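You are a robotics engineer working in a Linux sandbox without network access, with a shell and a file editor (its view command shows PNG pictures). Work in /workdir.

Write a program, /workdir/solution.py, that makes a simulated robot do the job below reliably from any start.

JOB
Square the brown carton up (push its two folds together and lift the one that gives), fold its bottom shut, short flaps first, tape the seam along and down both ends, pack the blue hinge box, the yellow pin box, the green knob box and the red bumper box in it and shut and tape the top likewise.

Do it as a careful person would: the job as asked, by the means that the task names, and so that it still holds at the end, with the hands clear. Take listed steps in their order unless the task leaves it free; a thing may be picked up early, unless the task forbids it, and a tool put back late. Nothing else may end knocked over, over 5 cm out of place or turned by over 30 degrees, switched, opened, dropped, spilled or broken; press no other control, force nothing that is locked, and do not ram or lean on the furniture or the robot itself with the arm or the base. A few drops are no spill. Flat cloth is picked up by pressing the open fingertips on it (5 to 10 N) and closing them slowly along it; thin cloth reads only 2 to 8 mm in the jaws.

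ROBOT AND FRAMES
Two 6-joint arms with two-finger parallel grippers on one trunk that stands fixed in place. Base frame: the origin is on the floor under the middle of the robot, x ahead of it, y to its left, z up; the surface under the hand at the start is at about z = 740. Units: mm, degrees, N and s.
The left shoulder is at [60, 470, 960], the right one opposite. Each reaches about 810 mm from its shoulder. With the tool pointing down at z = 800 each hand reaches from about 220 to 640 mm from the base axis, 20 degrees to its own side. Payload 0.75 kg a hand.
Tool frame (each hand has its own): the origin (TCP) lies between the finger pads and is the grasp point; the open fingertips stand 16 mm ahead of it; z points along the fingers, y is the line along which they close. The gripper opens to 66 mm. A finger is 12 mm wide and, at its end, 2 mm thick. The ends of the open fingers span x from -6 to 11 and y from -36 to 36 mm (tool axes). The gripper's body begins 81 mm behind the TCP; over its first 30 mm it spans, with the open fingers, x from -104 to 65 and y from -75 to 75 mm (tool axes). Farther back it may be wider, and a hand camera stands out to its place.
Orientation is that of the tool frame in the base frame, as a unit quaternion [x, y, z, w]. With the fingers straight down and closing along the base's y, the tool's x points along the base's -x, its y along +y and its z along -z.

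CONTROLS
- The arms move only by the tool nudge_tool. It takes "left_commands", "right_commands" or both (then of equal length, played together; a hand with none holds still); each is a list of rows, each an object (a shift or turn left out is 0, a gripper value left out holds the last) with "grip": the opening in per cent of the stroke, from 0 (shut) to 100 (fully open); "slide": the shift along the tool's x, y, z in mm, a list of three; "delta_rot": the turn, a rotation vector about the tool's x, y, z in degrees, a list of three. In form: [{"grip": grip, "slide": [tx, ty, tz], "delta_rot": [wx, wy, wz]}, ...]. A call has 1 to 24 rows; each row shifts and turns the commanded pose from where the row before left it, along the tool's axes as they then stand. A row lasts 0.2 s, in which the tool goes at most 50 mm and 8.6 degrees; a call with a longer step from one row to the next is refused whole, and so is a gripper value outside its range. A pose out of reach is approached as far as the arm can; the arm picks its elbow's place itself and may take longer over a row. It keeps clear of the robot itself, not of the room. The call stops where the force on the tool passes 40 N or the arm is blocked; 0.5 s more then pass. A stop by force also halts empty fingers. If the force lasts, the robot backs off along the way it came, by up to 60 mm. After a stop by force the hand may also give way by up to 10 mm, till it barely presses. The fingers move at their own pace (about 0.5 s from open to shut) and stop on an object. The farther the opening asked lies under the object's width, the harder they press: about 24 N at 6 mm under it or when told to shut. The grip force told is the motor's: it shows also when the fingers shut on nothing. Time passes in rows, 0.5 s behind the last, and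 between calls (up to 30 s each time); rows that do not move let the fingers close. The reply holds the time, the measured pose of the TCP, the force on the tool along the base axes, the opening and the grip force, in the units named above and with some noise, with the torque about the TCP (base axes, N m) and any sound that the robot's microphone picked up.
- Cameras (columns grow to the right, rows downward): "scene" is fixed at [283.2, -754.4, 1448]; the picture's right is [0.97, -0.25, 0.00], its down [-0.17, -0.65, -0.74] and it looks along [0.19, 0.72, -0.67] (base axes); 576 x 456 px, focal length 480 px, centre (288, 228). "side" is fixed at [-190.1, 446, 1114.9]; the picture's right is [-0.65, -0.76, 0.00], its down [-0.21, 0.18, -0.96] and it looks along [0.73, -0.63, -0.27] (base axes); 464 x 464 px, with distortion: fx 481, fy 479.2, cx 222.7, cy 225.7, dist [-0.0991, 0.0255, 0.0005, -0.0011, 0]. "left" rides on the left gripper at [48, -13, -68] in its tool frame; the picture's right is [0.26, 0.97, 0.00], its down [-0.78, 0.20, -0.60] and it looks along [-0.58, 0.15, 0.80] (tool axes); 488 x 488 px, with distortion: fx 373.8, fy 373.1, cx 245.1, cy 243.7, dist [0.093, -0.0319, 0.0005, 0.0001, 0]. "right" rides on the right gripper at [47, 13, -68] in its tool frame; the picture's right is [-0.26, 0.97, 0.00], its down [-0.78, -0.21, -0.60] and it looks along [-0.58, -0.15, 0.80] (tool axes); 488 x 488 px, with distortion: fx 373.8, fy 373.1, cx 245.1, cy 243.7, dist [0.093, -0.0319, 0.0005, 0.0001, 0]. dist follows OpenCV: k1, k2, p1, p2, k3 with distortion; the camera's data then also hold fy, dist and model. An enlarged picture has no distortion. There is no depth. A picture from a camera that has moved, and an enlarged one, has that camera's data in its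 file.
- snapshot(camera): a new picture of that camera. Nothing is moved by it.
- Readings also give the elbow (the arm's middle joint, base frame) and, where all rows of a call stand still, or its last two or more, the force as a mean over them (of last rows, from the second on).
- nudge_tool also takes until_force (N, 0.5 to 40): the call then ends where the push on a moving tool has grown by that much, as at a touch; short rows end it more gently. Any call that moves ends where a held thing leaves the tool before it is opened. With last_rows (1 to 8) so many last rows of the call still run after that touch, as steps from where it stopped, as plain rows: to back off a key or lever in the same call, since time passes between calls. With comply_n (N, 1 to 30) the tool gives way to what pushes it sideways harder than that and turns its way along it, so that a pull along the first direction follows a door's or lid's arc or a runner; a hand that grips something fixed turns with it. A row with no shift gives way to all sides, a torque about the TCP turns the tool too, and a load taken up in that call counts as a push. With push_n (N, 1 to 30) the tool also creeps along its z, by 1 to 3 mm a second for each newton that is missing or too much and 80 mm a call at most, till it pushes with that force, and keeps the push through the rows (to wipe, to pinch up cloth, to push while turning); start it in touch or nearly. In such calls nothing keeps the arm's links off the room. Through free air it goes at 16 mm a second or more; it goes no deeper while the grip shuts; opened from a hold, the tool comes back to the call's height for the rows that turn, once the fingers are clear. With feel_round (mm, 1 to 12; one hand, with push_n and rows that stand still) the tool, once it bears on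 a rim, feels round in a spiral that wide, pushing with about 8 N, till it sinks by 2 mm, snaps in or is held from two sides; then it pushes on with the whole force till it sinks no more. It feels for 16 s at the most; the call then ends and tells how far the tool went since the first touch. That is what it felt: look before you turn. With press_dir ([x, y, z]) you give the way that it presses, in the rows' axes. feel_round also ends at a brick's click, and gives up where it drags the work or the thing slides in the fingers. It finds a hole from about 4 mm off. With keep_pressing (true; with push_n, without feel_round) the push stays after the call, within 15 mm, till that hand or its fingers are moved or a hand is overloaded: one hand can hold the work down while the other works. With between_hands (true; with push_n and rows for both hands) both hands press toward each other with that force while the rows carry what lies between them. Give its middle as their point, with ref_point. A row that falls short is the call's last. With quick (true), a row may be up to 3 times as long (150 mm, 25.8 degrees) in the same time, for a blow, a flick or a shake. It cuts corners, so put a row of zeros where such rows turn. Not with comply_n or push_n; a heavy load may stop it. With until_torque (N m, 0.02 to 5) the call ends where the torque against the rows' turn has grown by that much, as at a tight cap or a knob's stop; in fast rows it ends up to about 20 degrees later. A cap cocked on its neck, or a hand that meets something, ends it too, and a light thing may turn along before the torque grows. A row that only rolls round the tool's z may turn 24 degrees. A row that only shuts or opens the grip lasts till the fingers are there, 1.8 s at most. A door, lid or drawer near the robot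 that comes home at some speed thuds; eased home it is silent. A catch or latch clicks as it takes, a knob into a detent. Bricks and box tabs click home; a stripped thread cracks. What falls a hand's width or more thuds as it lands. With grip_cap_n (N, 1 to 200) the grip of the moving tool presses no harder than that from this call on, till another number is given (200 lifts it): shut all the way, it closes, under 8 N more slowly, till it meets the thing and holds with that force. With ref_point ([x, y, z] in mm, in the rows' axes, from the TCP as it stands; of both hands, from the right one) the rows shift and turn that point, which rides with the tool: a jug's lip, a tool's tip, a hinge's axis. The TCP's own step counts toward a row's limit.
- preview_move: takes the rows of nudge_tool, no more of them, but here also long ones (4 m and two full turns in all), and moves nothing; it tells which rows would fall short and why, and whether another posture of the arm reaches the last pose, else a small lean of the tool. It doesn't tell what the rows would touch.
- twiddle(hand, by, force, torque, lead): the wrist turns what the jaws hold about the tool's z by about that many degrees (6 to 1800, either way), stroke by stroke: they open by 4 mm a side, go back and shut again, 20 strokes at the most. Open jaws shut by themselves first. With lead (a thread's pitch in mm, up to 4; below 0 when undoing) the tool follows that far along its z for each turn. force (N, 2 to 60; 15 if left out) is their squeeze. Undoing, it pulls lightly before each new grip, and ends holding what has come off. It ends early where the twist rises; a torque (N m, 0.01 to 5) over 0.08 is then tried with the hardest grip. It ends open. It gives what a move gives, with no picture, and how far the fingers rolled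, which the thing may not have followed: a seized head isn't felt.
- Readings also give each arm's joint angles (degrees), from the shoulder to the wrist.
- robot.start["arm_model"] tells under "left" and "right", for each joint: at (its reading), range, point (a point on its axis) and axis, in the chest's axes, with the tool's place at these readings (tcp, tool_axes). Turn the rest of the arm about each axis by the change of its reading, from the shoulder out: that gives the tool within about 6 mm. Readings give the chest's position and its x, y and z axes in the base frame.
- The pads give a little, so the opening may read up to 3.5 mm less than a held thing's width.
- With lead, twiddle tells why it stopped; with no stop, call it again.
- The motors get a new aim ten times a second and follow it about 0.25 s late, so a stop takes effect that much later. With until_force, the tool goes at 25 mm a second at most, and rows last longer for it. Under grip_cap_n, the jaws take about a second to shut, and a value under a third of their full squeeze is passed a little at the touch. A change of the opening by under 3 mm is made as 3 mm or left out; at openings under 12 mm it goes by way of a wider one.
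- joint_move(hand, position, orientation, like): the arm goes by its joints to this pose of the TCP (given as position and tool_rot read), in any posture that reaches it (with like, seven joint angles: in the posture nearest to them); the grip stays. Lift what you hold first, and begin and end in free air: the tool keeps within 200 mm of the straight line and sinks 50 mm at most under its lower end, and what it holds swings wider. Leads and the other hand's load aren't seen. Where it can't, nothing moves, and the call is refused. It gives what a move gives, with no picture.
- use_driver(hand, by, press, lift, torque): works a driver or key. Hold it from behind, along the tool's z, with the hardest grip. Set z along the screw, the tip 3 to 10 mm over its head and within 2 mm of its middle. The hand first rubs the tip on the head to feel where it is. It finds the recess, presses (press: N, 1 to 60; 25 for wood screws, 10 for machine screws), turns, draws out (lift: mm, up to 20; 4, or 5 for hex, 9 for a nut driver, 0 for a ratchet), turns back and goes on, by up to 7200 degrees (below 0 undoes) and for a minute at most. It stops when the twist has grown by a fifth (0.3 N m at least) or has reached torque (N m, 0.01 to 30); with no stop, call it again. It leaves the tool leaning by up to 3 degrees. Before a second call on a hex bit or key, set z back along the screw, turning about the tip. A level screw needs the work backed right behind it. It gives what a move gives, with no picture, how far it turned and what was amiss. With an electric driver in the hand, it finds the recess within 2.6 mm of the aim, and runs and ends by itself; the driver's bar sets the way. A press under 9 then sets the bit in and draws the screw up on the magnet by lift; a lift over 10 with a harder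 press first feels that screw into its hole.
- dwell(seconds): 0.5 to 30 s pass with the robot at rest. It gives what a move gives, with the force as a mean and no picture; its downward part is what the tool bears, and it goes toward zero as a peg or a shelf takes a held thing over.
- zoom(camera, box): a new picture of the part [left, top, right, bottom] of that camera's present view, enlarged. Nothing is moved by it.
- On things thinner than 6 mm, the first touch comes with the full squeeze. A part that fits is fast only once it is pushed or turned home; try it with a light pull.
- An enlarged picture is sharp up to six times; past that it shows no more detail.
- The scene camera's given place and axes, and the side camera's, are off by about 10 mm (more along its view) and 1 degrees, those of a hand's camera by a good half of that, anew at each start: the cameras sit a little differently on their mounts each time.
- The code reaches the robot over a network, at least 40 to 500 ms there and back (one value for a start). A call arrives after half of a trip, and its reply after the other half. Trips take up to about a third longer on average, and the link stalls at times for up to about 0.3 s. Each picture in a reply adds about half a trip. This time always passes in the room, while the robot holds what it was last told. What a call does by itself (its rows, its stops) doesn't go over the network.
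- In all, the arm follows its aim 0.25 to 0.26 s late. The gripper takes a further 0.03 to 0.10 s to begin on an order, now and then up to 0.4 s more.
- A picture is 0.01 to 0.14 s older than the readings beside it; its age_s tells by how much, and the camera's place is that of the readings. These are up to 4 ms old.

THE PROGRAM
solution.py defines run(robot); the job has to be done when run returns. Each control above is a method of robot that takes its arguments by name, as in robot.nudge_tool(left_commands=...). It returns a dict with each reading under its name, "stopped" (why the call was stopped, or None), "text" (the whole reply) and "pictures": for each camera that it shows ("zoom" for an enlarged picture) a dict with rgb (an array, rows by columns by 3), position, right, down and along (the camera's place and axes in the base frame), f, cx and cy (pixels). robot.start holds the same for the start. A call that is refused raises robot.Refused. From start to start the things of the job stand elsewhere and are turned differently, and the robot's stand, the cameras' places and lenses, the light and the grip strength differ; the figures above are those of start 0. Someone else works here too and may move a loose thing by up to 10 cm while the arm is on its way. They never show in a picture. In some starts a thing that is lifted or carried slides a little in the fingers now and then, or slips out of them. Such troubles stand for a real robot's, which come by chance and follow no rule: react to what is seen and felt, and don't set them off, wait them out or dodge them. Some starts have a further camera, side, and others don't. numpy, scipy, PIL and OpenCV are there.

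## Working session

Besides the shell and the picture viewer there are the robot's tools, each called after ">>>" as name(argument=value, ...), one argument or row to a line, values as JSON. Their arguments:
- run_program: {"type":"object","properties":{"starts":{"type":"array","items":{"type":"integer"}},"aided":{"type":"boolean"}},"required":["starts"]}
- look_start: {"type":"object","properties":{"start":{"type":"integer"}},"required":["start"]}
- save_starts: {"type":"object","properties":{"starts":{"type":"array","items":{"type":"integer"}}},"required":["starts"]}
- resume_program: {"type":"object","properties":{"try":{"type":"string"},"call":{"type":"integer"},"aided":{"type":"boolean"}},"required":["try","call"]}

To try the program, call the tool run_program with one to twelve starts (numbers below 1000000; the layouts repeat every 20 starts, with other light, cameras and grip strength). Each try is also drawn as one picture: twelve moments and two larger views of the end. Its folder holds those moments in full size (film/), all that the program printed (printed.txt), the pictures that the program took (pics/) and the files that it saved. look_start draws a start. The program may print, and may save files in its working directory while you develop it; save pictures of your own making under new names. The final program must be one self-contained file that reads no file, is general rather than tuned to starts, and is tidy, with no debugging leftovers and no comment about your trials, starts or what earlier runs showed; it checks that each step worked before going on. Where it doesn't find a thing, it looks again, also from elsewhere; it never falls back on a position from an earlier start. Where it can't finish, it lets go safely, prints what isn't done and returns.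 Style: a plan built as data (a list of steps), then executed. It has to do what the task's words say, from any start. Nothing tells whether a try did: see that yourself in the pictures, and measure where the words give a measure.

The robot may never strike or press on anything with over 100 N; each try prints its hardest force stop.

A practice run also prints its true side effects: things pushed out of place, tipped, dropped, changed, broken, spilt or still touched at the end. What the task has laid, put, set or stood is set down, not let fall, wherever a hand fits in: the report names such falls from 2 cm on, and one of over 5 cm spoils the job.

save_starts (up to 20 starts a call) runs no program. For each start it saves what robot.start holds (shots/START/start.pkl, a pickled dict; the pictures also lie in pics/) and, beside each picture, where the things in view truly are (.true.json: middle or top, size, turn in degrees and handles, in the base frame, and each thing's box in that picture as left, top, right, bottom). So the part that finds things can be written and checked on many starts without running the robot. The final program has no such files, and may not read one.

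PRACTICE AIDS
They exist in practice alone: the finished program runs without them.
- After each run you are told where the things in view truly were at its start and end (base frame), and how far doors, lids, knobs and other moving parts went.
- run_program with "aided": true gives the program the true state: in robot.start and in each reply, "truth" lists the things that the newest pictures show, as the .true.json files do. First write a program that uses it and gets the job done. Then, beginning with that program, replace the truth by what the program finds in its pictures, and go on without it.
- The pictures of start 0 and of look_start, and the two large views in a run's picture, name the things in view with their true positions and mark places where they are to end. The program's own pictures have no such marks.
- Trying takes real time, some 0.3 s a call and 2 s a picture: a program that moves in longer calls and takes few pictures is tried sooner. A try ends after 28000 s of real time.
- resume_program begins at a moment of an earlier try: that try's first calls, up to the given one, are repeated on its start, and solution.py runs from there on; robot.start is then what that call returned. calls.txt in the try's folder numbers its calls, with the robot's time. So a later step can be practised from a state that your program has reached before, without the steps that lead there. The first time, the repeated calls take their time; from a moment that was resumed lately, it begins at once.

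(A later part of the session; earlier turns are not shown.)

```bash
cd /workdir; cat src/60_tape.py; ls runs/118_start1172/pics | grep png | tr '\n' ' '
```

```text
# ---------------------------------------------------------------- taping

TAIL = 45.0   # how far the tape goes down each end
CLIMB, PLUMB, DESCENT = -12.0, 10.0, 60.0   # the gun's lean on the first end, on the seam and on the last end


def gun_over(carton, x, up, lean):
    """The gun's pose with its roller over the seam's line, so far above the shut end."""
    R = ry(lean) @ np.column_stack([-Z, -X, Y])
    return carton @ Pose(vec(x, 0, Carton.LID + up) - R @ Gun.ROLLER, R)


def gun_ways(job, lying):
    """The tool's poses that raise the lying gun on its head, and those that carry it to the carton."""
    grasp, ways = job.hold.inv() if job.hold else Gun.GRASP, []
    over = gun_over(job.carton.pose, -175, -52, CLIMB)(grasp.p)
    for swing in (100, 70, 40, -100, -70):
        rising = []
        for angle in (0, 10, 20, 30, 40, 48, 55, 62, 70):
            pose = lying.turned(lying.R[:, 1] * angle, lying(Gun.NOSE))
            pose = pose + (lying(grasp.p) - pose(grasp.p)) * (1, 1, 0)
            rising.append(pose.turned(Z * swing * angle / 70, pose(grasp.p)) @ grasp)
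        first, last = lying.yaw + swing, job.carton.pose.yaw + 90 - 360 * (swing < 0)
        carried = [Pose(rising[-1].p + 60 * Z + share * (over - rising[-1].p - 60 * Z),
                        axes(rz(first + (last - first) * (0.1 + 0.9 * share)) @ X, x=-Z) @ grasp.R)
                   for share in np.linspace(0, 1, 7)]
        ways.append((job.rig.arms["right"].room(rising + carried), rising, carried))
    return max(ways, key=lambda way: way[0])[1:]


def lifting_way(job):
    return sum(gun_ways(job, job.gun.pose), [])


def gun_in_reach(job):
    way = lifting_way(job)
    return job.rig.arms["right"].room([way[0] + 90 * Z, *way]) > 1.5


def homing_way(job, gun):
    """The grasp on the butt of the fallen gun, and the tool's poses that lay it about in its place.

    It pivots between the pads and comes to hang; tilting the hand then sets its nose ahead.
    If it stood on edge, it is let go leaning toward its flat side.
    """
    butt, (_, v, w), ways = gun.pose(Gun.BUTT), gun.pose.R.T, []
    across, slant = (v, 0) if abs(v[2]) < abs(w[2]) else (w, 40)
    raised = at_level(butt, min(butt[2] + 285, TABLE + 400)) - job.rig.arms["right"].shoulder
    raised = job.rig.arms["right"].shoulder + raised * [*[min(1, 470 / norm(raised))] * 2, 1]
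    for side, pitch, askew, around in product((1, -1), (0, 25, -25), (0, 25, -25), (0, 360)):
        first = Pose(at_level(butt, max(butt[2], TABLE + 23)),
                     turn(pitch * across) @ axes(across[2] * across - Z, y=side * across))
        last = placed(*job.gun_home(Gun.BUTT + 4 * Z), job.gun_home.yaw + askew)
        laying = [last @ Pose(275 * vec(1 - cos(angle), 0, sin(angle)),
                              rx(slant * (1 - angle / 70)) @ axes(down(X, 90 - 0.65 * angle), y=side * Y))
                  for angle in range(70, -1, -10)]
        swing = (last.yaw + atan2(*across[:2])) % 360 - around
        hanging = [Pose(at_level(raised + share * (laying[0].p - raised), raised[2]),
                        rz(share * swing) @ axes(-Z, y=side * across)) for share in np.linspace(0, 1, 7)]
        way = [*hanging, Pose(hanging[-1].p, laying[0].R), *laying]
        ease = job.rig.ease("right", [first, *way], but=(gun.name, "table"))
        ways.append((min(ease, 12) - (abs(pitch) + abs(askew)) / 10 - abs(swing) / 100, gun.pose.inv() @ first, way))
    return max(ways, key=lambda way: way[0])[1:]


def fetch_gun_home(job):
    """Bring a gun that has slipped out of the fingers back to about its place, the right side up."""
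    rig, gun = job.rig, job.gun
    for _ in range(4):
        rig.blocks[gun.name] = loose = find_fallen_gun(job)
        gun.pose = loose.pose
        gun.rest()
        flat, near = max(gun.pose.gap(loose.pose)) < 10, max(np.divide(gun.pose.gap(job.gun_home), (110, 45))) < 1
        if flat and near and gun_in_reach(job):
            gun.fallen, rig.blocks[gun.name] = False, gun
            return
        _, way = take(job, "right", loose, lambda: homing_way(job, loose), 50, 200)
        try:
            rig.move("right", *way, step=12, swing=4)
        finally:
            gun.pose, rig.blocks[gun.name] = placed(*rig.pose("right").p, job.gun_home.yaw) @ Pose(-Gun.BUTT), gun
            gun.rest()
        note(job, "laid", "right")
        rig.grip("right", 56)
        rig.move("right", way[-1].back(90), step=12)
    raise Failed("the tape gun does not come to lie the right side up")


def take_gun(job):
    rig, gun = job.rig, job.gun
    if gun.fallen or job.gun_home and not gun_in_reach(job):
        fetch_gun_home(job)
    take(job, "right", gun, lambda: (Gun.GRASP, lifting_way(job)), 50, 200)
    gun.rest()
    job.hold = Gun.GRASP.inv()
    job.gun_home = job.gun_home or gun.pose
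    rising, carried = gun_ways(job, gun.pose)
    rig.wait()
    see_roller(job)
    rig.load["right"] = (2.0, np.zeros(3))
    rig.move("right", *rising[1:], step=12, swing=4)
    see_roller(job)
    rig.load["right"] = (Gun.WEIGHT, job.hold(Gun.BALANCE))
    rig.held["right"] = [np.c_[job.hold(Gun.BALLS[:, :3]), Gun.BALLS[:, 3]]]
    rig.move("right", *carried, step=20, swing=6)
    see_roller(job)


def roll(job, x, up, lean, along=0.0, press=0.0):
    """The tool's pose that has the roller at a place, pushing along the seam and down.

    The gun twists between the soft pads, so the hand turns past it by as much.
    """
    pose = job.carton.pose
    gun, force = gun_over(pose, x, up, lean), pose.R @ vec(along, 0, -press)
    tool = gun @ job.hold.inv()
    job.rig.point["right"] = job.hold(Gun.ROLLER)
    torque = np.cross(gun(Gun.ROLLER) - tool.p, force) + np.cross(gun(Gun.BALANCE) - tool.p, Gun.WEIGHT * Z)
    return tool.turned(gun.R[:, 2] * (torque @ gun.R[:, 2]) / 120, tool.p).pushing(force)


def pin(pose, up=0.0, force=0.0, along=0.0):
    """The left hand's shut fingers on the far flap, out of the gun's way."""
    tool = fingertip(vec(80, -66, Carton.LID + up), down(rz(-55) @ -X, 30), Z)
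    return (pose @ tool).pushing(pose.R @ vec(along, 0, -force))


def unrolling(rig):
    """Whether tape was heard to come off the roll, without tearing."""
    sounds = rig.heard()
    return "rip" in sounds and "snap" not in sounds


def tape_first_end(job):
    """Roll up the right end wall."""
    rig, carton, wall = job.rig, job.carton, -Carton.END - Gun.ROLLER_RADIUS
    holding = rig.aimed("left").pushing(-24 * Z)
    for force in (5.5, 7.5, 9):
        rig.move("right", roll(job, wall - 15, -TAIL, CLIMB), step=8)
        rig.settle(["right"], 1.5)
        rig.heard()
        rig.move_both({"right": [roll(job, wall, -TAIL, CLIMB), roll(job, wall, -TAIL, CLIMB, force)],
                       "left": [holding, holding.pushing(holding.force - 3 * carton.pose.R[:, 0])]}, step=3)
        rig.move("right", roll(job, wall, 10 - TAIL, CLIMB, force), step=5)
        x, _, up = see_roller(job)
        taken = "rip" in rig.heard()
        if taken:
            rig.move("right", roll(job, wall, 8 - TAIL - up, CLIMB, force), step=6)
            rig.heard()
            note(job, "wall top", "right")
        carton.pose = carton.pose @ Pose(max(0, x - wall) * X)   # it may slide under the push
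        if taken:
            break
        rig.move_both({"right": [roll(job, wall - 15, 10 - TAIL, CLIMB)], "left": [holding]}, step=8)
    else:
        raise Failed("the tape does not take on the first end")
    way = ((-138, 4, CLIMB), (-139, 25, CLIMB), (-130, 35, 0), (-112, 30, PLUMB))
    rig.move_both({"right": [roll(job, *place) for place in way], "left": [holding] * 4}, step=8)


def roll_along(job, x):
    job.rig.move("right", roll(job, x, Gun.ROLLER_RADIUS, PLUMB, 0.5, 9), step=8)
    return norm((see_roller(job) - (x, 0, Gun.ROLLER_RADIUS)) / (20, 25, 9)) < 1


def tape_seam(job):
    """Roll along the seam; once the tape holds the flaps, the left hand makes way."""
    rig, pose = job.rig, job.carton.pose
    for x in (-112, -102):
        rig.move("right", roll(job, x, 30, PLUMB), step=8)
        see_roller(job)
        rig.move("right", roll(job, x, 24, PLUMB))
        rig.settle(["right"], 1.5)
        rig.move("right", roll(job, x, Gun.ROLLER_RADIUS, PLUMB), step=4)
        if roll_along(job, x + 2):
            break
        rig.move("right", roll(job, -139, 10, PLUMB), roll(job, -139, 30, PLUMB), step=8)
    if not (roll_along(job, -45) and unrolling(rig)):
        raise Failed("the tape does not take on the seam")
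    holding, job.flaps_held = rig.aimed("left"), False
    rig.move("left", holding.pushing(0 * Z), holding + 25 * Z, step=8)
    note(job, "left off", "left")
    rig.grip("left", 0)
    rig.travel("left", pin(pose, 30), pin(pose))
    rig.move("left", pin(pose, 5), pin(pose), pin(pose, force=14), step=6)
    if not all(roll_along(job, x) and unrolling(rig) for x in (30, 112)):
        raise Failed("the roller leaves the seam")
    note(job, "rolled", "left")


def tape_last_end(job):
    """Roll down the left end wall and tilt the blade into the tape."""
    rig, carton, pose = job.rig, job.carton, job.carton.pose
    over_the_edge = (114, 14, PLUMB), (124, 28, 15), (150, 24, 35)
    rig.move("right", *[roll(job, *place) for place in over_the_edge], step=10, swing=5)
    aim = -16
    for _ in range(3):
        rig.move("right", roll(job, 158, aim, DESCENT), step=10, swing=5)
        rig.settle(["right"], 10, tries=2)
        up = see_roller(job)[2]
        if up < -4:
            break
        aim -= up + 10
    rig.move_both({"right": [roll(job, 130, aim, DESCENT), roll(job, 130, aim, DESCENT, -5.5)],
                   "left": [pin(pose, force=18), pin(pose, force=22, along=3)]}, step=4)
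    for _ in range(3):
        x, _, up = see_roller(job)
        if x < Carton.END:
            raise Failed("the roller has missed the last end")
        if up < 4 - TAIL:
            break
        aim -= up + TAIL
        rig.move("right", roll(job, 130, aim, DESCENT, -5.5), step=6)
    if not unrolling(rig):
        raise Failed("the tape does not take on the last end")
    carton.pose = pose @ Pose((x - Carton.END - Gun.ROLLER_RADIUS) * X)
    for x, lean in ((138, 32), (138, 24), (134, 20)):
        rig.move("right", roll(job, x, -TAIL, lean, -4), step=6, swing=3)
        note(job, "cut", "right")
        if "snap" in rig.heard():
            break
    else:
        raise Failed("the blade does not cut the tape")
    rig.move_both({"right": [roll(job, 146, -TAIL, 30), roll(job, 180, 8 - TAIL, 25), roll(job, 180, 40, 10)],
                   "left": [pin(pose, force=12)] * 3}, step=15)
    rig.move("left", pin(pose), pin(pose, 40), step=10)
    carton.taped = True
    rig.park("left")


def lift_gun_off(job):
    """If the gun is at the carton, take it back over the top to the right end."""
    gun = job.carton.pose.inv() @ job.rig.aimed("right") @ job.hold
    (x, y, up), lean = gun(Gun.ROLLER) - Carton.LID * Z, atan2(-gun.R[0, 0], -gun.R[2, 0])
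    if abs(x) > 195 or abs(y) > 50:
        return
    way = [(-175, max(up, -TAIL), CLIMB)] if x < -130 else [(x, 50, lean), (min(x, 100), 50, 0), (-175, 50, CLIMB)]
    if x > 130 and up < 30:
        way[:1] = [(180, up + 8, lean), (180, 40, 10)]
    job.rig.move("right", *[roll(job, *place) for place in way], step=25)


def lay_gun_down(job):
    """Go back along the way that the gun came, from wherever on it the hand is."""
    rig = job.rig
    lift_gun_off(job)
    fit_hold(job, rig.look("right"))
    rising, carried = gun_ways(job, job.gun_home)
    way = [*rising, rising[-1] + 15 * Z, *carried]
    here = np.argmin([norm(rig.aimed("right").gap(pose)) for pose in way])
    rig.point["right"] = np.zeros(3)
    if here >= len(rising):
        rig.move("right", *way[here:len(rising) - 1:-1], step=25, swing=6)
        rig.move("right", rising[-1], step=10)
    rig.load["right"], rig.held["right"] = (2.0, np.zeros(3)), []
    rig.move("right", *rising[here::-1], step=12, swing=4)
    rig.load["right"] = (0.0, np.zeros(3))
    rig.move("right", rising[0])
    note(job, "down", "right")
    rig.grip("right", 50)
    job.hold, job.gun.pose, rig.blocks[Gun.name] = None, job.gun_home, job.gun
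    rig.move("right", rising[0].back(90), step=15)


def put_gun_back(job):
    """If the gun slips out of the fingers, it is taken to lie under them till it is seen."""
    rig, gun = job.rig, job.gun
    for _ in range(4):
        if job.hold and abs(rig.width("right") - Gun.breadth) > 8:
            gun.pose, gun.fallen, rig.blocks[Gun.name] = rig.pose("right") @ job.hold, True, gun
            gun.rest()
            job.hold, rig.held["right"] = None, []
            rig.load["right"], rig.point["right"] = (0.0, np.zeros(3)), np.zeros(3)
        if not job.hold:
            return
        with suppress(Failed):
            lay_gun_down(job)
    raise Failed("the tape gun cannot be laid down")


def check_gun(job):
    if job.gun.fallen:
        fetch_gun_home(job)
    shift, twist = see(job, job.gun).gap(job.gun_home)
    note(job, f"gun back {shift:.0f} mm {twist:.0f} deg")
    if shift > 35 or twist > 20:
        take_gun(job)
        put_gun_back(job)
        raise Failed("the tape gun did not lie where it was")


def tape_shows(picture, carton, points):
    """Whether most of these points of the seam's line are redder than the card on both sides."""
    middle, *sides = [picture.redness(carton.pose(points + y * Y)) for y in (0, 40, -40)]
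    return (middle > np.max(sides, 0) + 0.08).mean() > 0.7


def check_tape(job):
    """Look at both ends; the tape has to show along the seam and down each of them."""
    carton = job.carton
    for hand in ("right", "left"):
        end = SIDE[hand] * (Carton.END - 0.7)
        seam = np.linspace((0, 0, Carton.LID), (0.9 * end, 0, Carton.LID), 8)
        tail = np.linspace((end, 0, Carton.LID - 12), (end, 0, Carton.LID - 32), 5)
        eyes = []
        for _ in range(3):
            picture = look_at(job.rig, hand, carton.pose(np.vstack([seam[::2], tail])), eyes, distance=380)
            if picture and recognise(picture, carton) and all(tape_shows(picture, carton, p) for p in (seam, tail)):
                break
        else:
            raise Failed(f"the tape does not show at the {hand} end")
    job.rig.park("left")
000_left.png 000_right.png 000_scene.png 000_side.png 007_left.png 012_left.png 016_left.png 020_left.png 024_left.png 027_left.png 033_right.png 037_right.png 041_right.png 045_right.png 049_right.png 053_right.png 058_left.png 063_right.png 067_right.png 071_right.png 090_right.png 117_right.png 140_right.png 143_right.png 160_right.png 172_right.png 192_left.png 212_right.png 235_right.png 238_right.png 248_right.png 252_right.png 255_right.png 259_right.png 264_right.png 268_right.png 277_right.png 279_right.png 282_right.png 286_right.png 287_right.png 288_right.png 293_right.png 296_right.png 299_right.png 302_right.png 306_right.png 309_right.png 318_right.png 321_right.png 325_right.png 328_right.png 331_right.png 334_right.png 337_right.png 341_right.png 350_right.png 353_right.png 356_right.png 360_right.png 363_right.png 366_right.png 375_right.png 379_right.png 382_right.png 385_right.png 388_right.png 391_right.png 401_right.png 404_right.png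 407_right.png 410_right.png 413_right.png 416_right.png 
```

View /workdir/runs/118_start1172/film.png

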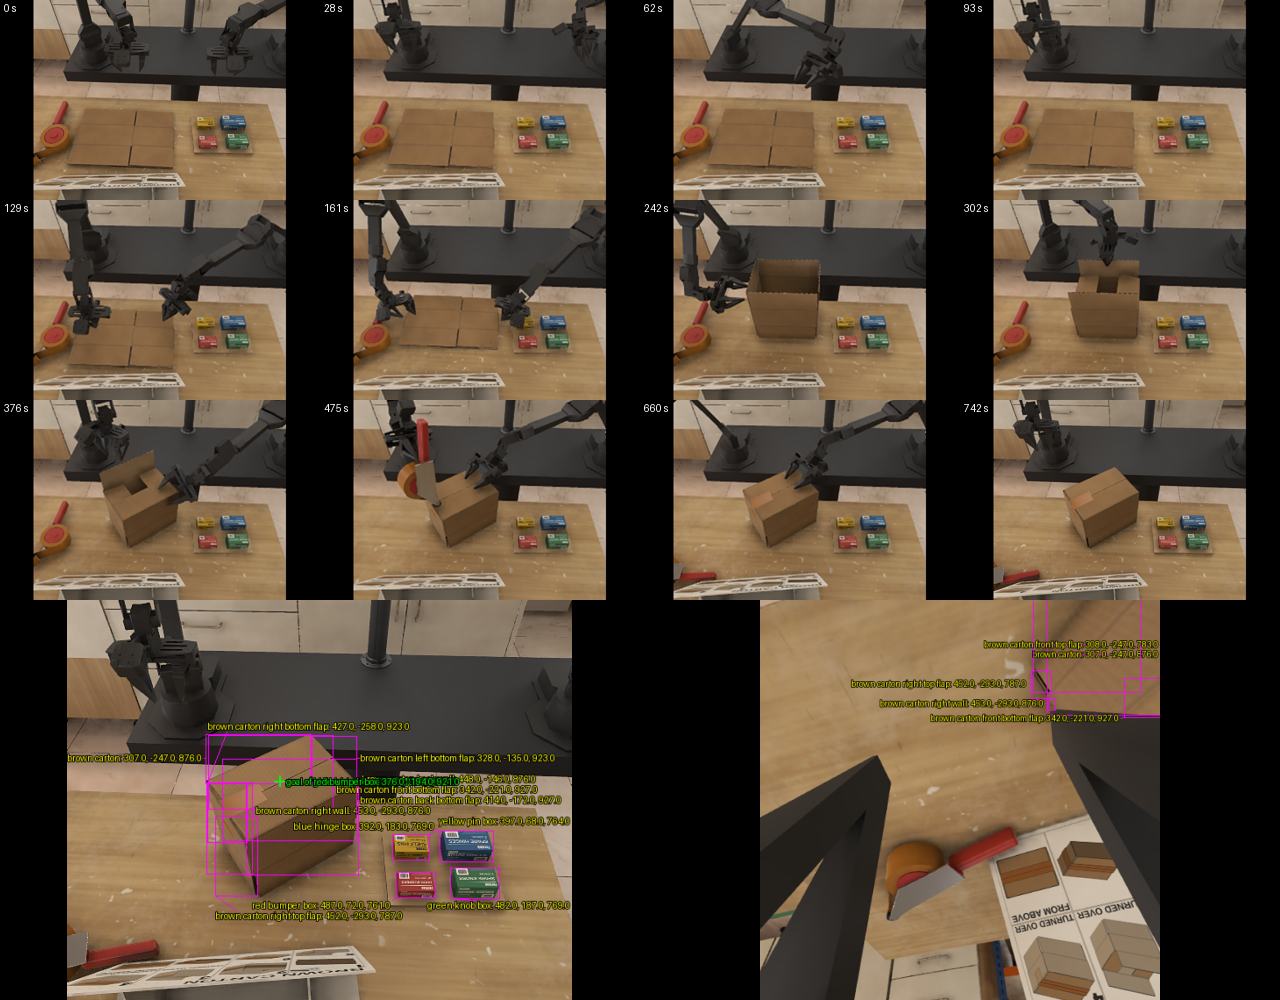

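```bash
cd /workdir && cmp solution.py final_v4.py && cat dev/mont.py && cd runs/118_start1172/pics && python3 /workdir/dev/mont.py /workdir/tmp/a.png 6 0.6 235_right.png 238_right.png 248_right.png 252_right.png 255_right.png 259_right.png 264_right.png 268_right.png 277_right.png 279_right.png 282_right.png 286_right.png 287_right.png 288_right.png 293_right.png 296_right.png 299_right.png 302_right.png; sed -n 205,275p ../calls.txt | tr '\n' ';'
```

```text
import sys
from PIL import Image, ImageDraw
# usage: mont.py out cols scale files...
out,cols,sc=sys.argv[1],int(sys.argv[2]),float(sys.argv[3])
ims=[Image.open(f).convert('RGB') for f in sys.argv[4:]]
ims=[i.resize((int(i.width*sc),int(i.height*sc)),Image.LANCZOS) for i in ims]
w=max(i.width for i in ims);h=max(i.height for i in ims)
M=Image.new('RGB',(w*cols,h*((len(ims)+cols-1)//cols)))
for k,(i,f) in enumerate(zip(ims,sys.argv[4:])):
    ImageDraw.Draw(i).text((3,3),f.split('/')[-1][:-4],fill=(255,255,0))
    M.paste(i,((k%cols)*w,(k//cols)*h))
M.save(out)
205 423.8 s nudge_tool;206 424.7 s nudge_tool;207 425.6 s nudge_tool;208 426.5 s nudge_tool;209 427.7 s dwell;210 427.9 s snapshot;211 430.2 s nudge_tool;212 431.3 s nudge_tool;213 432.6 s dwell;214 432.8 s snapshot;215 438.9 s nudge_tool;216 443.0 s nudge_tool;217 443.2 s snapshot;218 450.5 s nudge_tool;219 451.8 s nudge_tool;220 452.0 s snapshot;221 454.4 s nudge_tool;222 455.3 s nudge_tool;223 457.6 s nudge_tool;224 458.7 s nudge_tool;225 458.9 s snapshot;226 463.5 s nudge_tool;227 468.0 s nudge_tool;228 468.9 s nudge_tool;229 469.1 s snapshot;230 474.6 s nudge_tool;231 475.5 s nudge_tool;232 476.4 s nudge_tool;233 477.3 s nudge_tool;234 478.4 s nudge_tool;235 479.9 s nudge_tool;236 481.0 s nudge_tool;237 481.2 s snapshot;238 484.8 s nudge_tool;239 485.0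 s snapshot;240 491.1 s nudge_tool;241 492.8 s nudge_tool;242 493.0 s snapshot;243 498.6 s nudge_tool;244 499.7 s nudge_tool;245 499.9 s snapshot;246 500.8 s snapshot;247 501.7 s snapshot;248 503.2 s nudge_tool;249 505.4 s nudge_tool;250 509.4 s nudge_tool;251 510.6 s dwell;252 510.8 s snapshot;253 514.5 s nudge_tool;254 515.8 s dwell;255 516.0 s snapshot;256 518.1 s nudge_tool;257 519.3 s dwell;258 519.5 s snapshot;259 523.7 s nudge_tool;260 524.9 s dwell;261 525.0 s snapshot;262 531.0 s nudge_tool;263 532.2 s dwell;264 532.4 s snapshot;265 536.5 s nudge_tool;266 537.7 s dwell;267 537.9 s snapshot;268 539.5 s nudge_tool;269 540.4 s nudge_tool;270 541.4 s nudge_tool;271 543.0 s nudge_tool;272 546.0 s nudge_tool;273 547.5 s nudge_tool;274 552.4 s nudge_tool;275 553.6 s dwell;
```

```bash
cd /workdir && cmp final_v4.py solution.py && echo same && ls tmp/a.png && wc -l solution.py
```

```text
same
tmp/a.png
2510 solution.py
```

View /workdir/tmp/a.png

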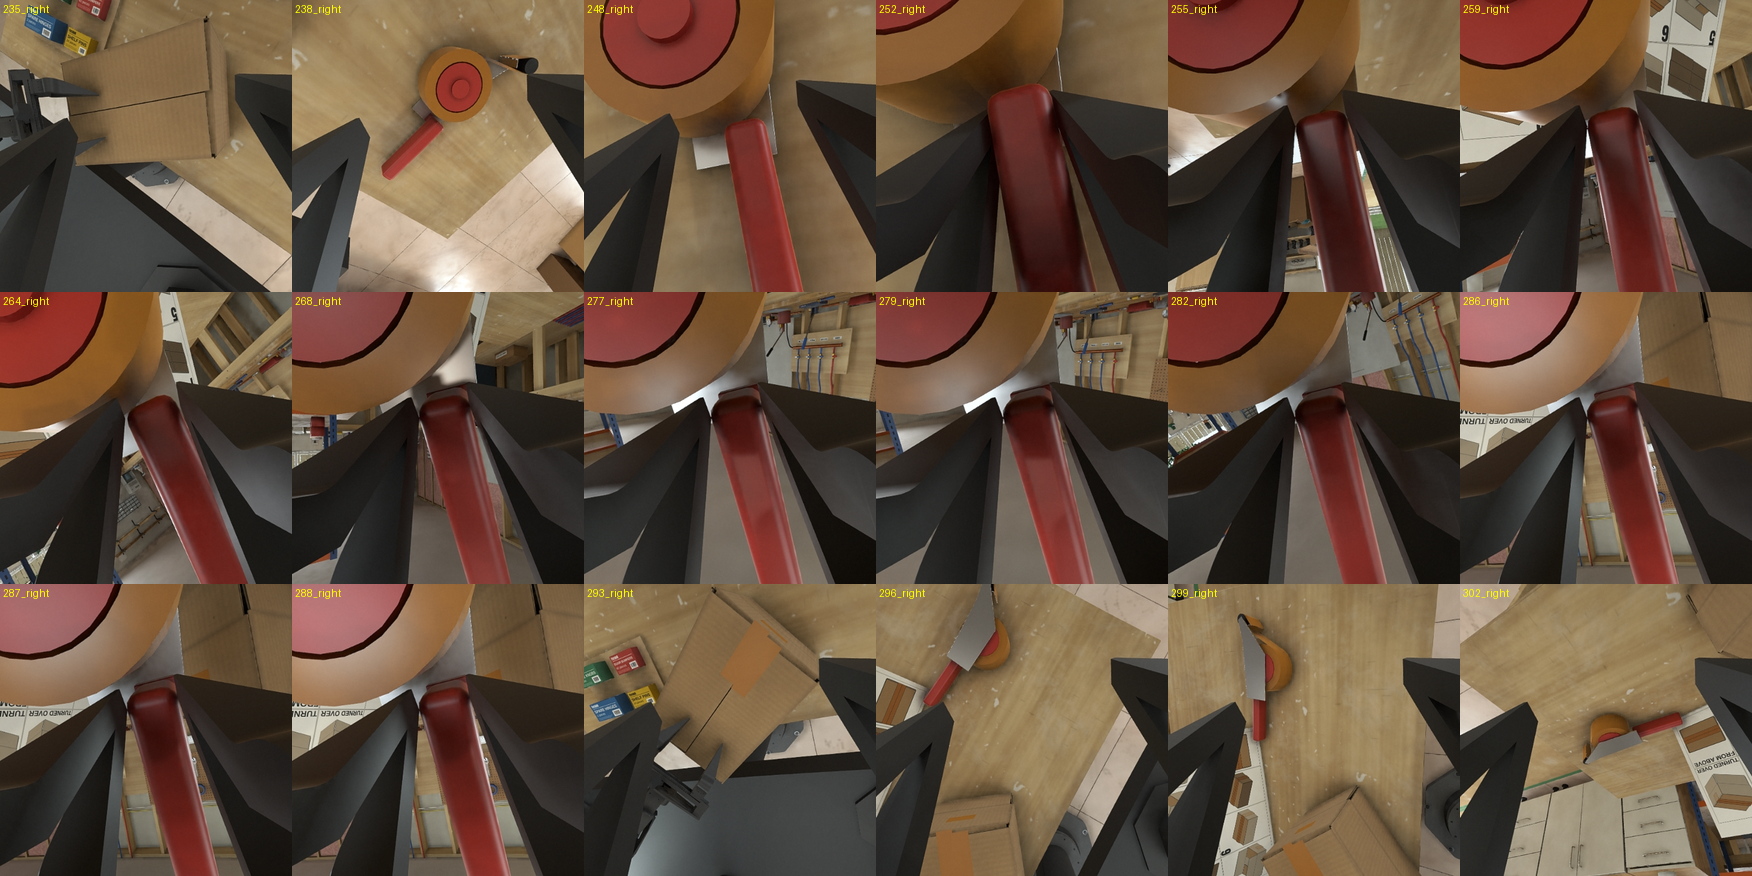

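```bash
cd /workdir && python3 dev/ends.py 118; ls -d tries/118* 2>/dev/null || ls -d */118* | head -20; cat dev/ends.py | head -30
```

```text
runs/118_start1061
runs/118_start1067
runs/118_start1085
runs/118_start1088
runs/118_start1109
runs/118_start1130
runs/118_start1151
runs/118_start1172
runs/118_start1193
runs/118_start1214
runs/118_start1235
runs/118_start1256
"""dev/ends.py RUNPREFIX n : the n-th last .. pictures of each try (tape checks of the top)"""
import cv2, sys, glob, numpy as np, os
rows = []
for d in sorted(glob.glob(f'/workdir/runs/{sys.argv[1]}_start*')):
    if 'Done' not in open(d + '/printed.txt').read(): continue
    p = sorted(glob.glob(d + '/pics/*.png'), key=lambda f: int(os.path.basename(f).split('_')[0]))
    lefts = [i for i, f in enumerate(p) if f.endswith('_left.png')]
    i = lefts[-1]
    ims = [p[i - 1], p[i]]
    t = [cv2.resize(cv2.imread(f), (300, 300), interpolation=cv2.INTER_AREA) for f in ims]
    cv2.putText(t[0], d.split('_start')[1], (4, 18), 0, 0.7, (0, 255, 0), 2)
    rows.append(np.hstack(t))
while len(rows) % 3: rows.append(rows[0] * 0)
cv2.imwrite('/workdir/tmp/a.png', np.vstack([np.hstack(rows[i:i + 3]) for i in range(0, len(rows), 3)]))
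```

```bash
cd /workdir && cat src/60_tape.py
```

```text
# ---------------------------------------------------------------- taping

TAIL = 45.0   # how far the tape goes down each end
CLIMB, PLUMB, DESCENT = -12.0, 10.0, 60.0   # the gun's lean on the first end, on the seam and on the last end


def gun_over(carton, x, up, lean):
    """The gun's pose with its roller over the seam's line, so far above the shut end."""
    R = ry(lean) @ np.column_stack([-Z, -X, Y])
    return carton @ Pose(vec(x, 0, Carton.LID + up) - R @ Gun.ROLLER, R)


def gun_ways(job, lying):
    """The tool's poses that raise the lying gun on its head, and those that carry it to the carton."""
    grasp, ways = job.hold.inv() if job.hold else Gun.GRASP, []
    over = gun_over(job.carton.pose, -175, -52, CLIMB)(grasp.p)
    for swing in (100, 70, 40, -100, -70):
        rising = []
        for angle in (0, 10, 20, 30, 40, 48, 55, 62, 70):
            pose = lying.turned(lying.R[:, 1] * angle, lying(Gun.NOSE))
            pose = pose + (lying(grasp.p) - pose(grasp.p)) * (1, 1, 0)
            rising.append(pose.turned(Z * swing * angle / 70, pose(grasp.p)) @ grasp)
        first, last = lying.yaw + swing, job.carton.pose.yaw + 90 - 360 * (swing < 0)
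        carried = [Pose(rising[-1].p + 60 * Z + share * (over - rising[-1].p - 60 * Z),
                        axes(rz(first + (last - first) * (0.1 + 0.9 * share)) @ X, x=-Z) @ grasp.R)
                   for share in np.linspace(0, 1, 7)]
        ways.append((job.rig.arms["right"].room(rising + carried), rising, carried))
    return max(ways, key=lambda way: way[0])[1:]


def lifting_way(job):
    return sum(gun_ways(job, job.gun.pose), [])


def gun_in_reach(job):
    way = lifting_way(job)
    return job.rig.arms["right"].room([way[0] + 90 * Z, *way]) > 1.5


def homing_way(job, gun):
    """The grasp on the butt of the fallen gun, and the tool's poses that lay it about in its place.

    It pivots between the pads and comes to hang; tilting the hand then sets its nose ahead.
    If it stood on edge, it is let go leaning toward its flat side.
    """
    butt, (_, v, w), ways = gun.pose(Gun.BUTT), gun.pose.R.T, []
    across, slant = (v, 0) if abs(v[2]) < abs(w[2]) else (w, 40)
    raised = at_level(butt, min(butt[2] + 285, TABLE + 400)) - job.rig.arms["right"].shoulder
    raised = job.rig.arms["right"].shoulder + raised * [*[min(1, 470 / norm(raised))] * 2, 1]
    for side, pitch, askew, around in product((1, -1), (0, 25, -25), (0, 25, -25), (0, 360)):
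        first = Pose(at_level(butt, max(butt[2], TABLE + 23)),
                     turn(pitch * across) @ axes(across[2] * across - Z, y=side * across))
        last = placed(*job.gun_home(Gun.BUTT + 4 * Z), job.gun_home.yaw + askew)
        laying = [last @ Pose(275 * vec(1 - cos(angle), 0, sin(angle)),
                              rx(slant * (1 - angle / 70)) @ axes(down(X, 90 - 0.65 * angle), y=side * Y))
                  for angle in range(70, -1, -10)]
        swing = (last.yaw + atan2(*across[:2])) % 360 - around
        hanging = [Pose(at_level(raised + share * (laying[0].p - raised), raised[2]),
                        rz(share * swing) @ axes(-Z, y=side * across)) for share in np.linspace(0, 1, 7)]
        way = [*hanging, Pose(hanging[-1].p, laying[0].R), *laying]
        ease = job.rig.ease("right", [first, *way], but=(gun.name, "table"))
        ways.append((min(ease, 12) - (abs(pitch) + abs(askew)) / 10 - abs(swing) / 100, gun.pose.inv() @ first, way))
    return max(ways, key=lambda way: way[0])[1:]


def fetch_gun_home(job):
    """Bring a gun that has slipped out of the fingers back to about its place, the right side up."""
    rig, gun = job.rig, job.gun
    for _ in range(4):
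        rig.blocks[gun.name] = loose = find_fallen_gun(job)
        gun.pose = loose.pose
        gun.rest()
        flat, near = max(gun.pose.gap(loose.pose)) < 10, max(np.divide(gun.pose.gap(job.gun_home), (110, 45))) < 1
        if flat and near and gun_in_reach(job):
            gun.fallen, rig.blocks[gun.name] = False, gun
            return
        _, way = take(job, "right", loose, lambda: homing_way(job, loose), 50, 200)
        try:
            rig.move("right", *way, step=12, swing=4)
        finally:
            gun.pose, rig.blocks[gun.name] = placed(*rig.pose("right").p, job.gun_home.yaw) @ Pose(-Gun.BUTT), gun
            gun.rest()
        note(job, "laid", "right")
        rig.grip("right", 56)
        rig.move("right", way[-1].back(90), step=12)
    raise Failed("the tape gun does not come to lie the right side up")


def take_gun(job):
    rig, gun = job.rig, job.gun
    if gun.fallen or job.gun_home and not gun_in_reach(job):
        fetch_gun_home(job)
    take(job, "right", gun, lambda: (Gun.GRASP, lifting_way(job)), 50, 200)
    gun.rest()
    job.hold = Gun.GRASP.inv()
    job.gun_home = job.gun_home or gun.pose
    rising, carried = gun_ways(job, gun.pose)
    rig.wait()
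    see_roller(job)
    rig.load["right"] = (2.0, np.zeros(3))
    rig.move("right", *rising[1:], step=12, swing=4)
    see_roller(job)
    rig.load["right"] = (Gun.WEIGHT, job.hold(Gun.BALANCE))
    rig.held["right"] = [np.c_[job.hold(Gun.BALLS[:, :3]), Gun.BALLS[:, 3]]]
    rig.move("right", *carried, step=20, swing=6)
    see_roller(job)


def roll(job, x, up, lean, along=0.0, press=0.0):
    """The tool's pose that has the roller at a place, pushing along the seam and down.

    The gun twists between the soft pads, so the hand turns past it by as much.
    """
    pose = job.carton.pose
    gun, force = gun_over(pose, x, up, lean), pose.R @ vec(along, 0, -press)
    tool = gun @ job.hold.inv()
    job.rig.point["right"] = job.hold(Gun.ROLLER)
    torque = np.cross(gun(Gun.ROLLER) - tool.p, force) + np.cross(gun(Gun.BALANCE) - tool.p, Gun.WEIGHT * Z)
    return tool.turned(gun.R[:, 2] * (torque @ gun.R[:, 2]) / 120, tool.p).pushing(force)


def pin(pose, up=0.0, force=0.0, along=0.0):
    """The left hand's shut fingers on the far flap, out of the gun's way."""
    tool = fingertip(vec(80, -66, Carton.LID + up), down(rz(-55) @ -X, 30), Z)
    return (pose @ tool).pushing(pose.R @ vec(along, 0, -force))


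def unrolling(rig):
    """Whether tape was heard to come off the roll, without tearing."""
    sounds = rig.heard()
    return "rip" in sounds and "snap" not in sounds


def tape_first_end(job):
    """Roll up the right end wall."""
    rig, carton, wall = job.rig, job.carton, -Carton.END - Gun.ROLLER_RADIUS
    holding = rig.aimed("left").pushing(-24 * Z)
    for force in (5.5, 7.5, 9):
        rig.move("right", roll(job, wall - 15, -TAIL, CLIMB), step=8)
        rig.settle(["right"], 1.5)
        rig.heard()
        rig.move_both({"right": [roll(job, wall, -TAIL, CLIMB), roll(job, wall, -TAIL, CLIMB, force)],
                       "left": [holding, holding.pushing(holding.force - 3 * carton.pose.R[:, 0])]}, step=3)
        rig.move("right", roll(job, wall, 10 - TAIL, CLIMB, force), step=5)
        x, _, up = see_roller(job)
        taken = "rip" in rig.heard()
        if taken:
            rig.move("right", roll(job, wall, 8 - TAIL - up, CLIMB, force), step=6)
            rig.heard()
            note(job, "wall top", "right")
        carton.pose = carton.pose @ Pose(max(0, x - wall) * X)   # it may slide under the push
        if taken:
            break
        rig.move_both({"right": [roll(job, wall - 15, 10 - TAIL, CLIMB)], "left": [holding]}, step=8)
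    else:
        raise Failed("the tape does not take on the first end")
    way = ((-138, 4, CLIMB), (-139, 25, CLIMB), (-130, 35, 0), (-112, 30, PLUMB))
    rig.move_both({"right": [roll(job, *place) for place in way], "left": [holding] * 4}, step=8)


def roll_along(job, x):
    job.rig.move("right", roll(job, x, Gun.ROLLER_RADIUS, PLUMB, 0.5, 9), step=8)
    return norm((see_roller(job) - (x, 0, Gun.ROLLER_RADIUS)) / (20, 25, 9)) < 1


def tape_seam(job):
    """Roll along the seam; once the tape holds the flaps, the left hand makes way."""
    rig, pose = job.rig, job.carton.pose
    for x in (-112, -102):
        rig.move("right", roll(job, x, 30, PLUMB), step=8)
        see_roller(job)
        rig.move("right", roll(job, x, 24, PLUMB))
        rig.settle(["right"], 1.5)
        rig.move("right", roll(job, x, Gun.ROLLER_RADIUS, PLUMB), step=4)
        if roll_along(job, x + 2):
            break
        rig.move("right", roll(job, -139, 10, PLUMB), roll(job, -139, 30, PLUMB), step=8)
    if not (roll_along(job, -45) and unrolling(rig)):
        raise Failed("the tape does not take on the seam")
    holding, job.flaps_held = rig.aimed("left"), False
    rig.move("left", holding.pushing(0 * Z), holding + 25 * Z, step=8)
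    note(job, "left off", "left")
    rig.grip("left", 0)
    rig.travel("left", pin(pose, 30), pin(pose))
    rig.move("left", pin(pose, 5), pin(pose), pin(pose, force=14), step=6)
    if not all(roll_along(job, x) and unrolling(rig) for x in (30, 112)):
        raise Failed("the roller leaves the seam")
    note(job, "rolled", "left")


def tape_last_end(job):
    """Roll down the left end wall and tilt the blade into the tape."""
    rig, carton, pose = job.rig, job.carton, job.carton.pose
    over_the_edge = (114, 14, PLUMB), (124, 28, 15), (150, 24, 35)
    rig.move("right", *[roll(job, *place) for place in over_the_edge], step=10, swing=5)
    aim = -16
    for _ in range(3):
        rig.move("right", roll(job, 158, aim, DESCENT), step=10, swing=5)
        rig.settle(["right"], 10, tries=2)
        up = see_roller(job)[2]
        if up < -4:
            break
        aim -= up + 10
    rig.move_both({"right": [roll(job, 130, aim, DESCENT), roll(job, 130, aim, DESCENT, -5.5)],
                   "left": [pin(pose, force=18), pin(pose, force=22, along=3)]}, step=4)
    for _ in range(3):
        x, _, up = see_roller(job)
        if x < Carton.END:
            raise Failed("the roller has missed the last end")
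        if up < 4 - TAIL:
            break
        aim -= up + TAIL
        rig.move("right", roll(job, 130, aim, DESCENT, -5.5), step=6)
    if not unrolling(rig):
        raise Failed("the tape does not take on the last end")
    carton.pose = pose @ Pose((x - Carton.END - Gun.ROLLER_RADIUS) * X)
    for x, lean in ((138, 32), (138, 24), (134, 20)):
        rig.move("right", roll(job, x, -TAIL, lean, -4), step=6, swing=3)
        note(job, "cut", "right")
        if "snap" in rig.heard():
            break
    else:
        raise Failed("the blade does not cut the tape")
    rig.move_both({"right": [roll(job, 146, -TAIL, 30), roll(job, 180, 8 - TAIL, 25), roll(job, 180, 40, 10)],
                   "left": [pin(pose, force=12)] * 3}, step=15)
    rig.move("left", pin(pose), pin(pose, 40), step=10)
    carton.taped = True
    rig.park("left")


def lift_gun_off(job):
    """If the gun is at the carton, take it back over the top to the right end."""
    gun = job.carton.pose.inv() @ job.rig.aimed("right") @ job.hold
    (x, y, up), lean = gun(Gun.ROLLER) - Carton.LID * Z, atan2(-gun.R[0, 0], -gun.R[2, 0])
    if abs(x) > 195 or abs(y) > 50:
        return
    way = [(-175, max(up, -TAIL), CLIMB)] if x < -130 else [(x, 50, lean), (min(x, 100), 50, 0), (-175, 50, CLIMB)]
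    if x > 130 and up < 30:
        way[:1] = [(180, up + 8, lean), (180, 40, 10)]
    job.rig.move("right", *[roll(job, *place) for place in way], step=25)


def lay_gun_down(job):
    """Go back along the way that the gun came, from wherever on it the hand is."""
    rig = job.rig
    lift_gun_off(job)
    fit_hold(job, rig.look("right"))
    rising, carried = gun_ways(job, job.gun_home)
    way = [*rising, rising[-1] + 15 * Z, *carried]
    here = np.argmin([norm(rig.aimed("right").gap(pose)) for pose in way])
    rig.point["right"] = np.zeros(3)
    if here >= len(rising):
        rig.move("right", *way[here:len(rising) - 1:-1], step=25, swing=6)
        rig.move("right", rising[-1], step=10)
    rig.load["right"], rig.held["right"] = (2.0, np.zeros(3)), []
    rig.move("right", *rising[here::-1], step=12, swing=4)
    rig.load["right"] = (0.0, np.zeros(3))
    rig.move("right", rising[0])
    note(job, "down", "right")
    rig.grip("right", 50)
    job.hold, job.gun.pose, rig.blocks[Gun.name] = None, job.gun_home, job.gun
    rig.move("right", rising[0].back(90), step=15)


def put_gun_back(job):
    """If the gun slips out of the fingers, it is taken to lie under them till it is seen."""
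    rig, gun = job.rig, job.gun
    for _ in range(4):
        if job.hold and abs(rig.width("right") - Gun.breadth) > 8:
            gun.pose, gun.fallen, rig.blocks[Gun.name] = rig.pose("right") @ job.hold, True, gun
            gun.rest()
            job.hold, rig.held["right"] = None, []
            rig.load["right"], rig.point["right"] = (0.0, np.zeros(3)), np.zeros(3)
        if not job.hold:
            return
        with suppress(Failed):
            lay_gun_down(job)
    raise Failed("the tape gun cannot be laid down")


def check_gun(job):
    if job.gun.fallen:
        fetch_gun_home(job)
    shift, twist = see(job, job.gun).gap(job.gun_home)
    note(job, f"gun back {shift:.0f} mm {twist:.0f} deg")
    if shift > 35 or twist > 20:
        take_gun(job)
        put_gun_back(job)
        raise Failed("the tape gun did not lie where it was")


def tape_shows(picture, carton, points):
    """Whether most of these points of the seam's line are redder than the card on both sides."""
    middle, *sides = [picture.redness(carton.pose(points + y * Y)) for y in (0, 40, -40)]
    return (middle > np.max(sides, 0) + 0.08).mean() > 0.7


def check_tape(job):
    """Look at both ends; the tape has to show along the seam and down each of them."""
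    carton = job.carton
    for hand in ("right", "left"):
        end = SIDE[hand] * (Carton.END - 0.7)
        seam = np.linspace((0, 0, Carton.LID), (0.9 * end, 0, Carton.LID), 8)
        tail = np.linspace((end, 0, Carton.LID - 12), (end, 0, Carton.LID - 32), 5)
        eyes = []
        for _ in range(3):
            picture = look_at(job.rig, hand, carton.pose(np.vstack([seam[::2], tail])), eyes, distance=380)
            if picture and recognise(picture, carton) and all(tape_shows(picture, carton, p) for p in (seam, tail)):
                break
        else:
            raise Failed(f"the tape does not show at the {hand} end")
    job.rig.park("left")
```

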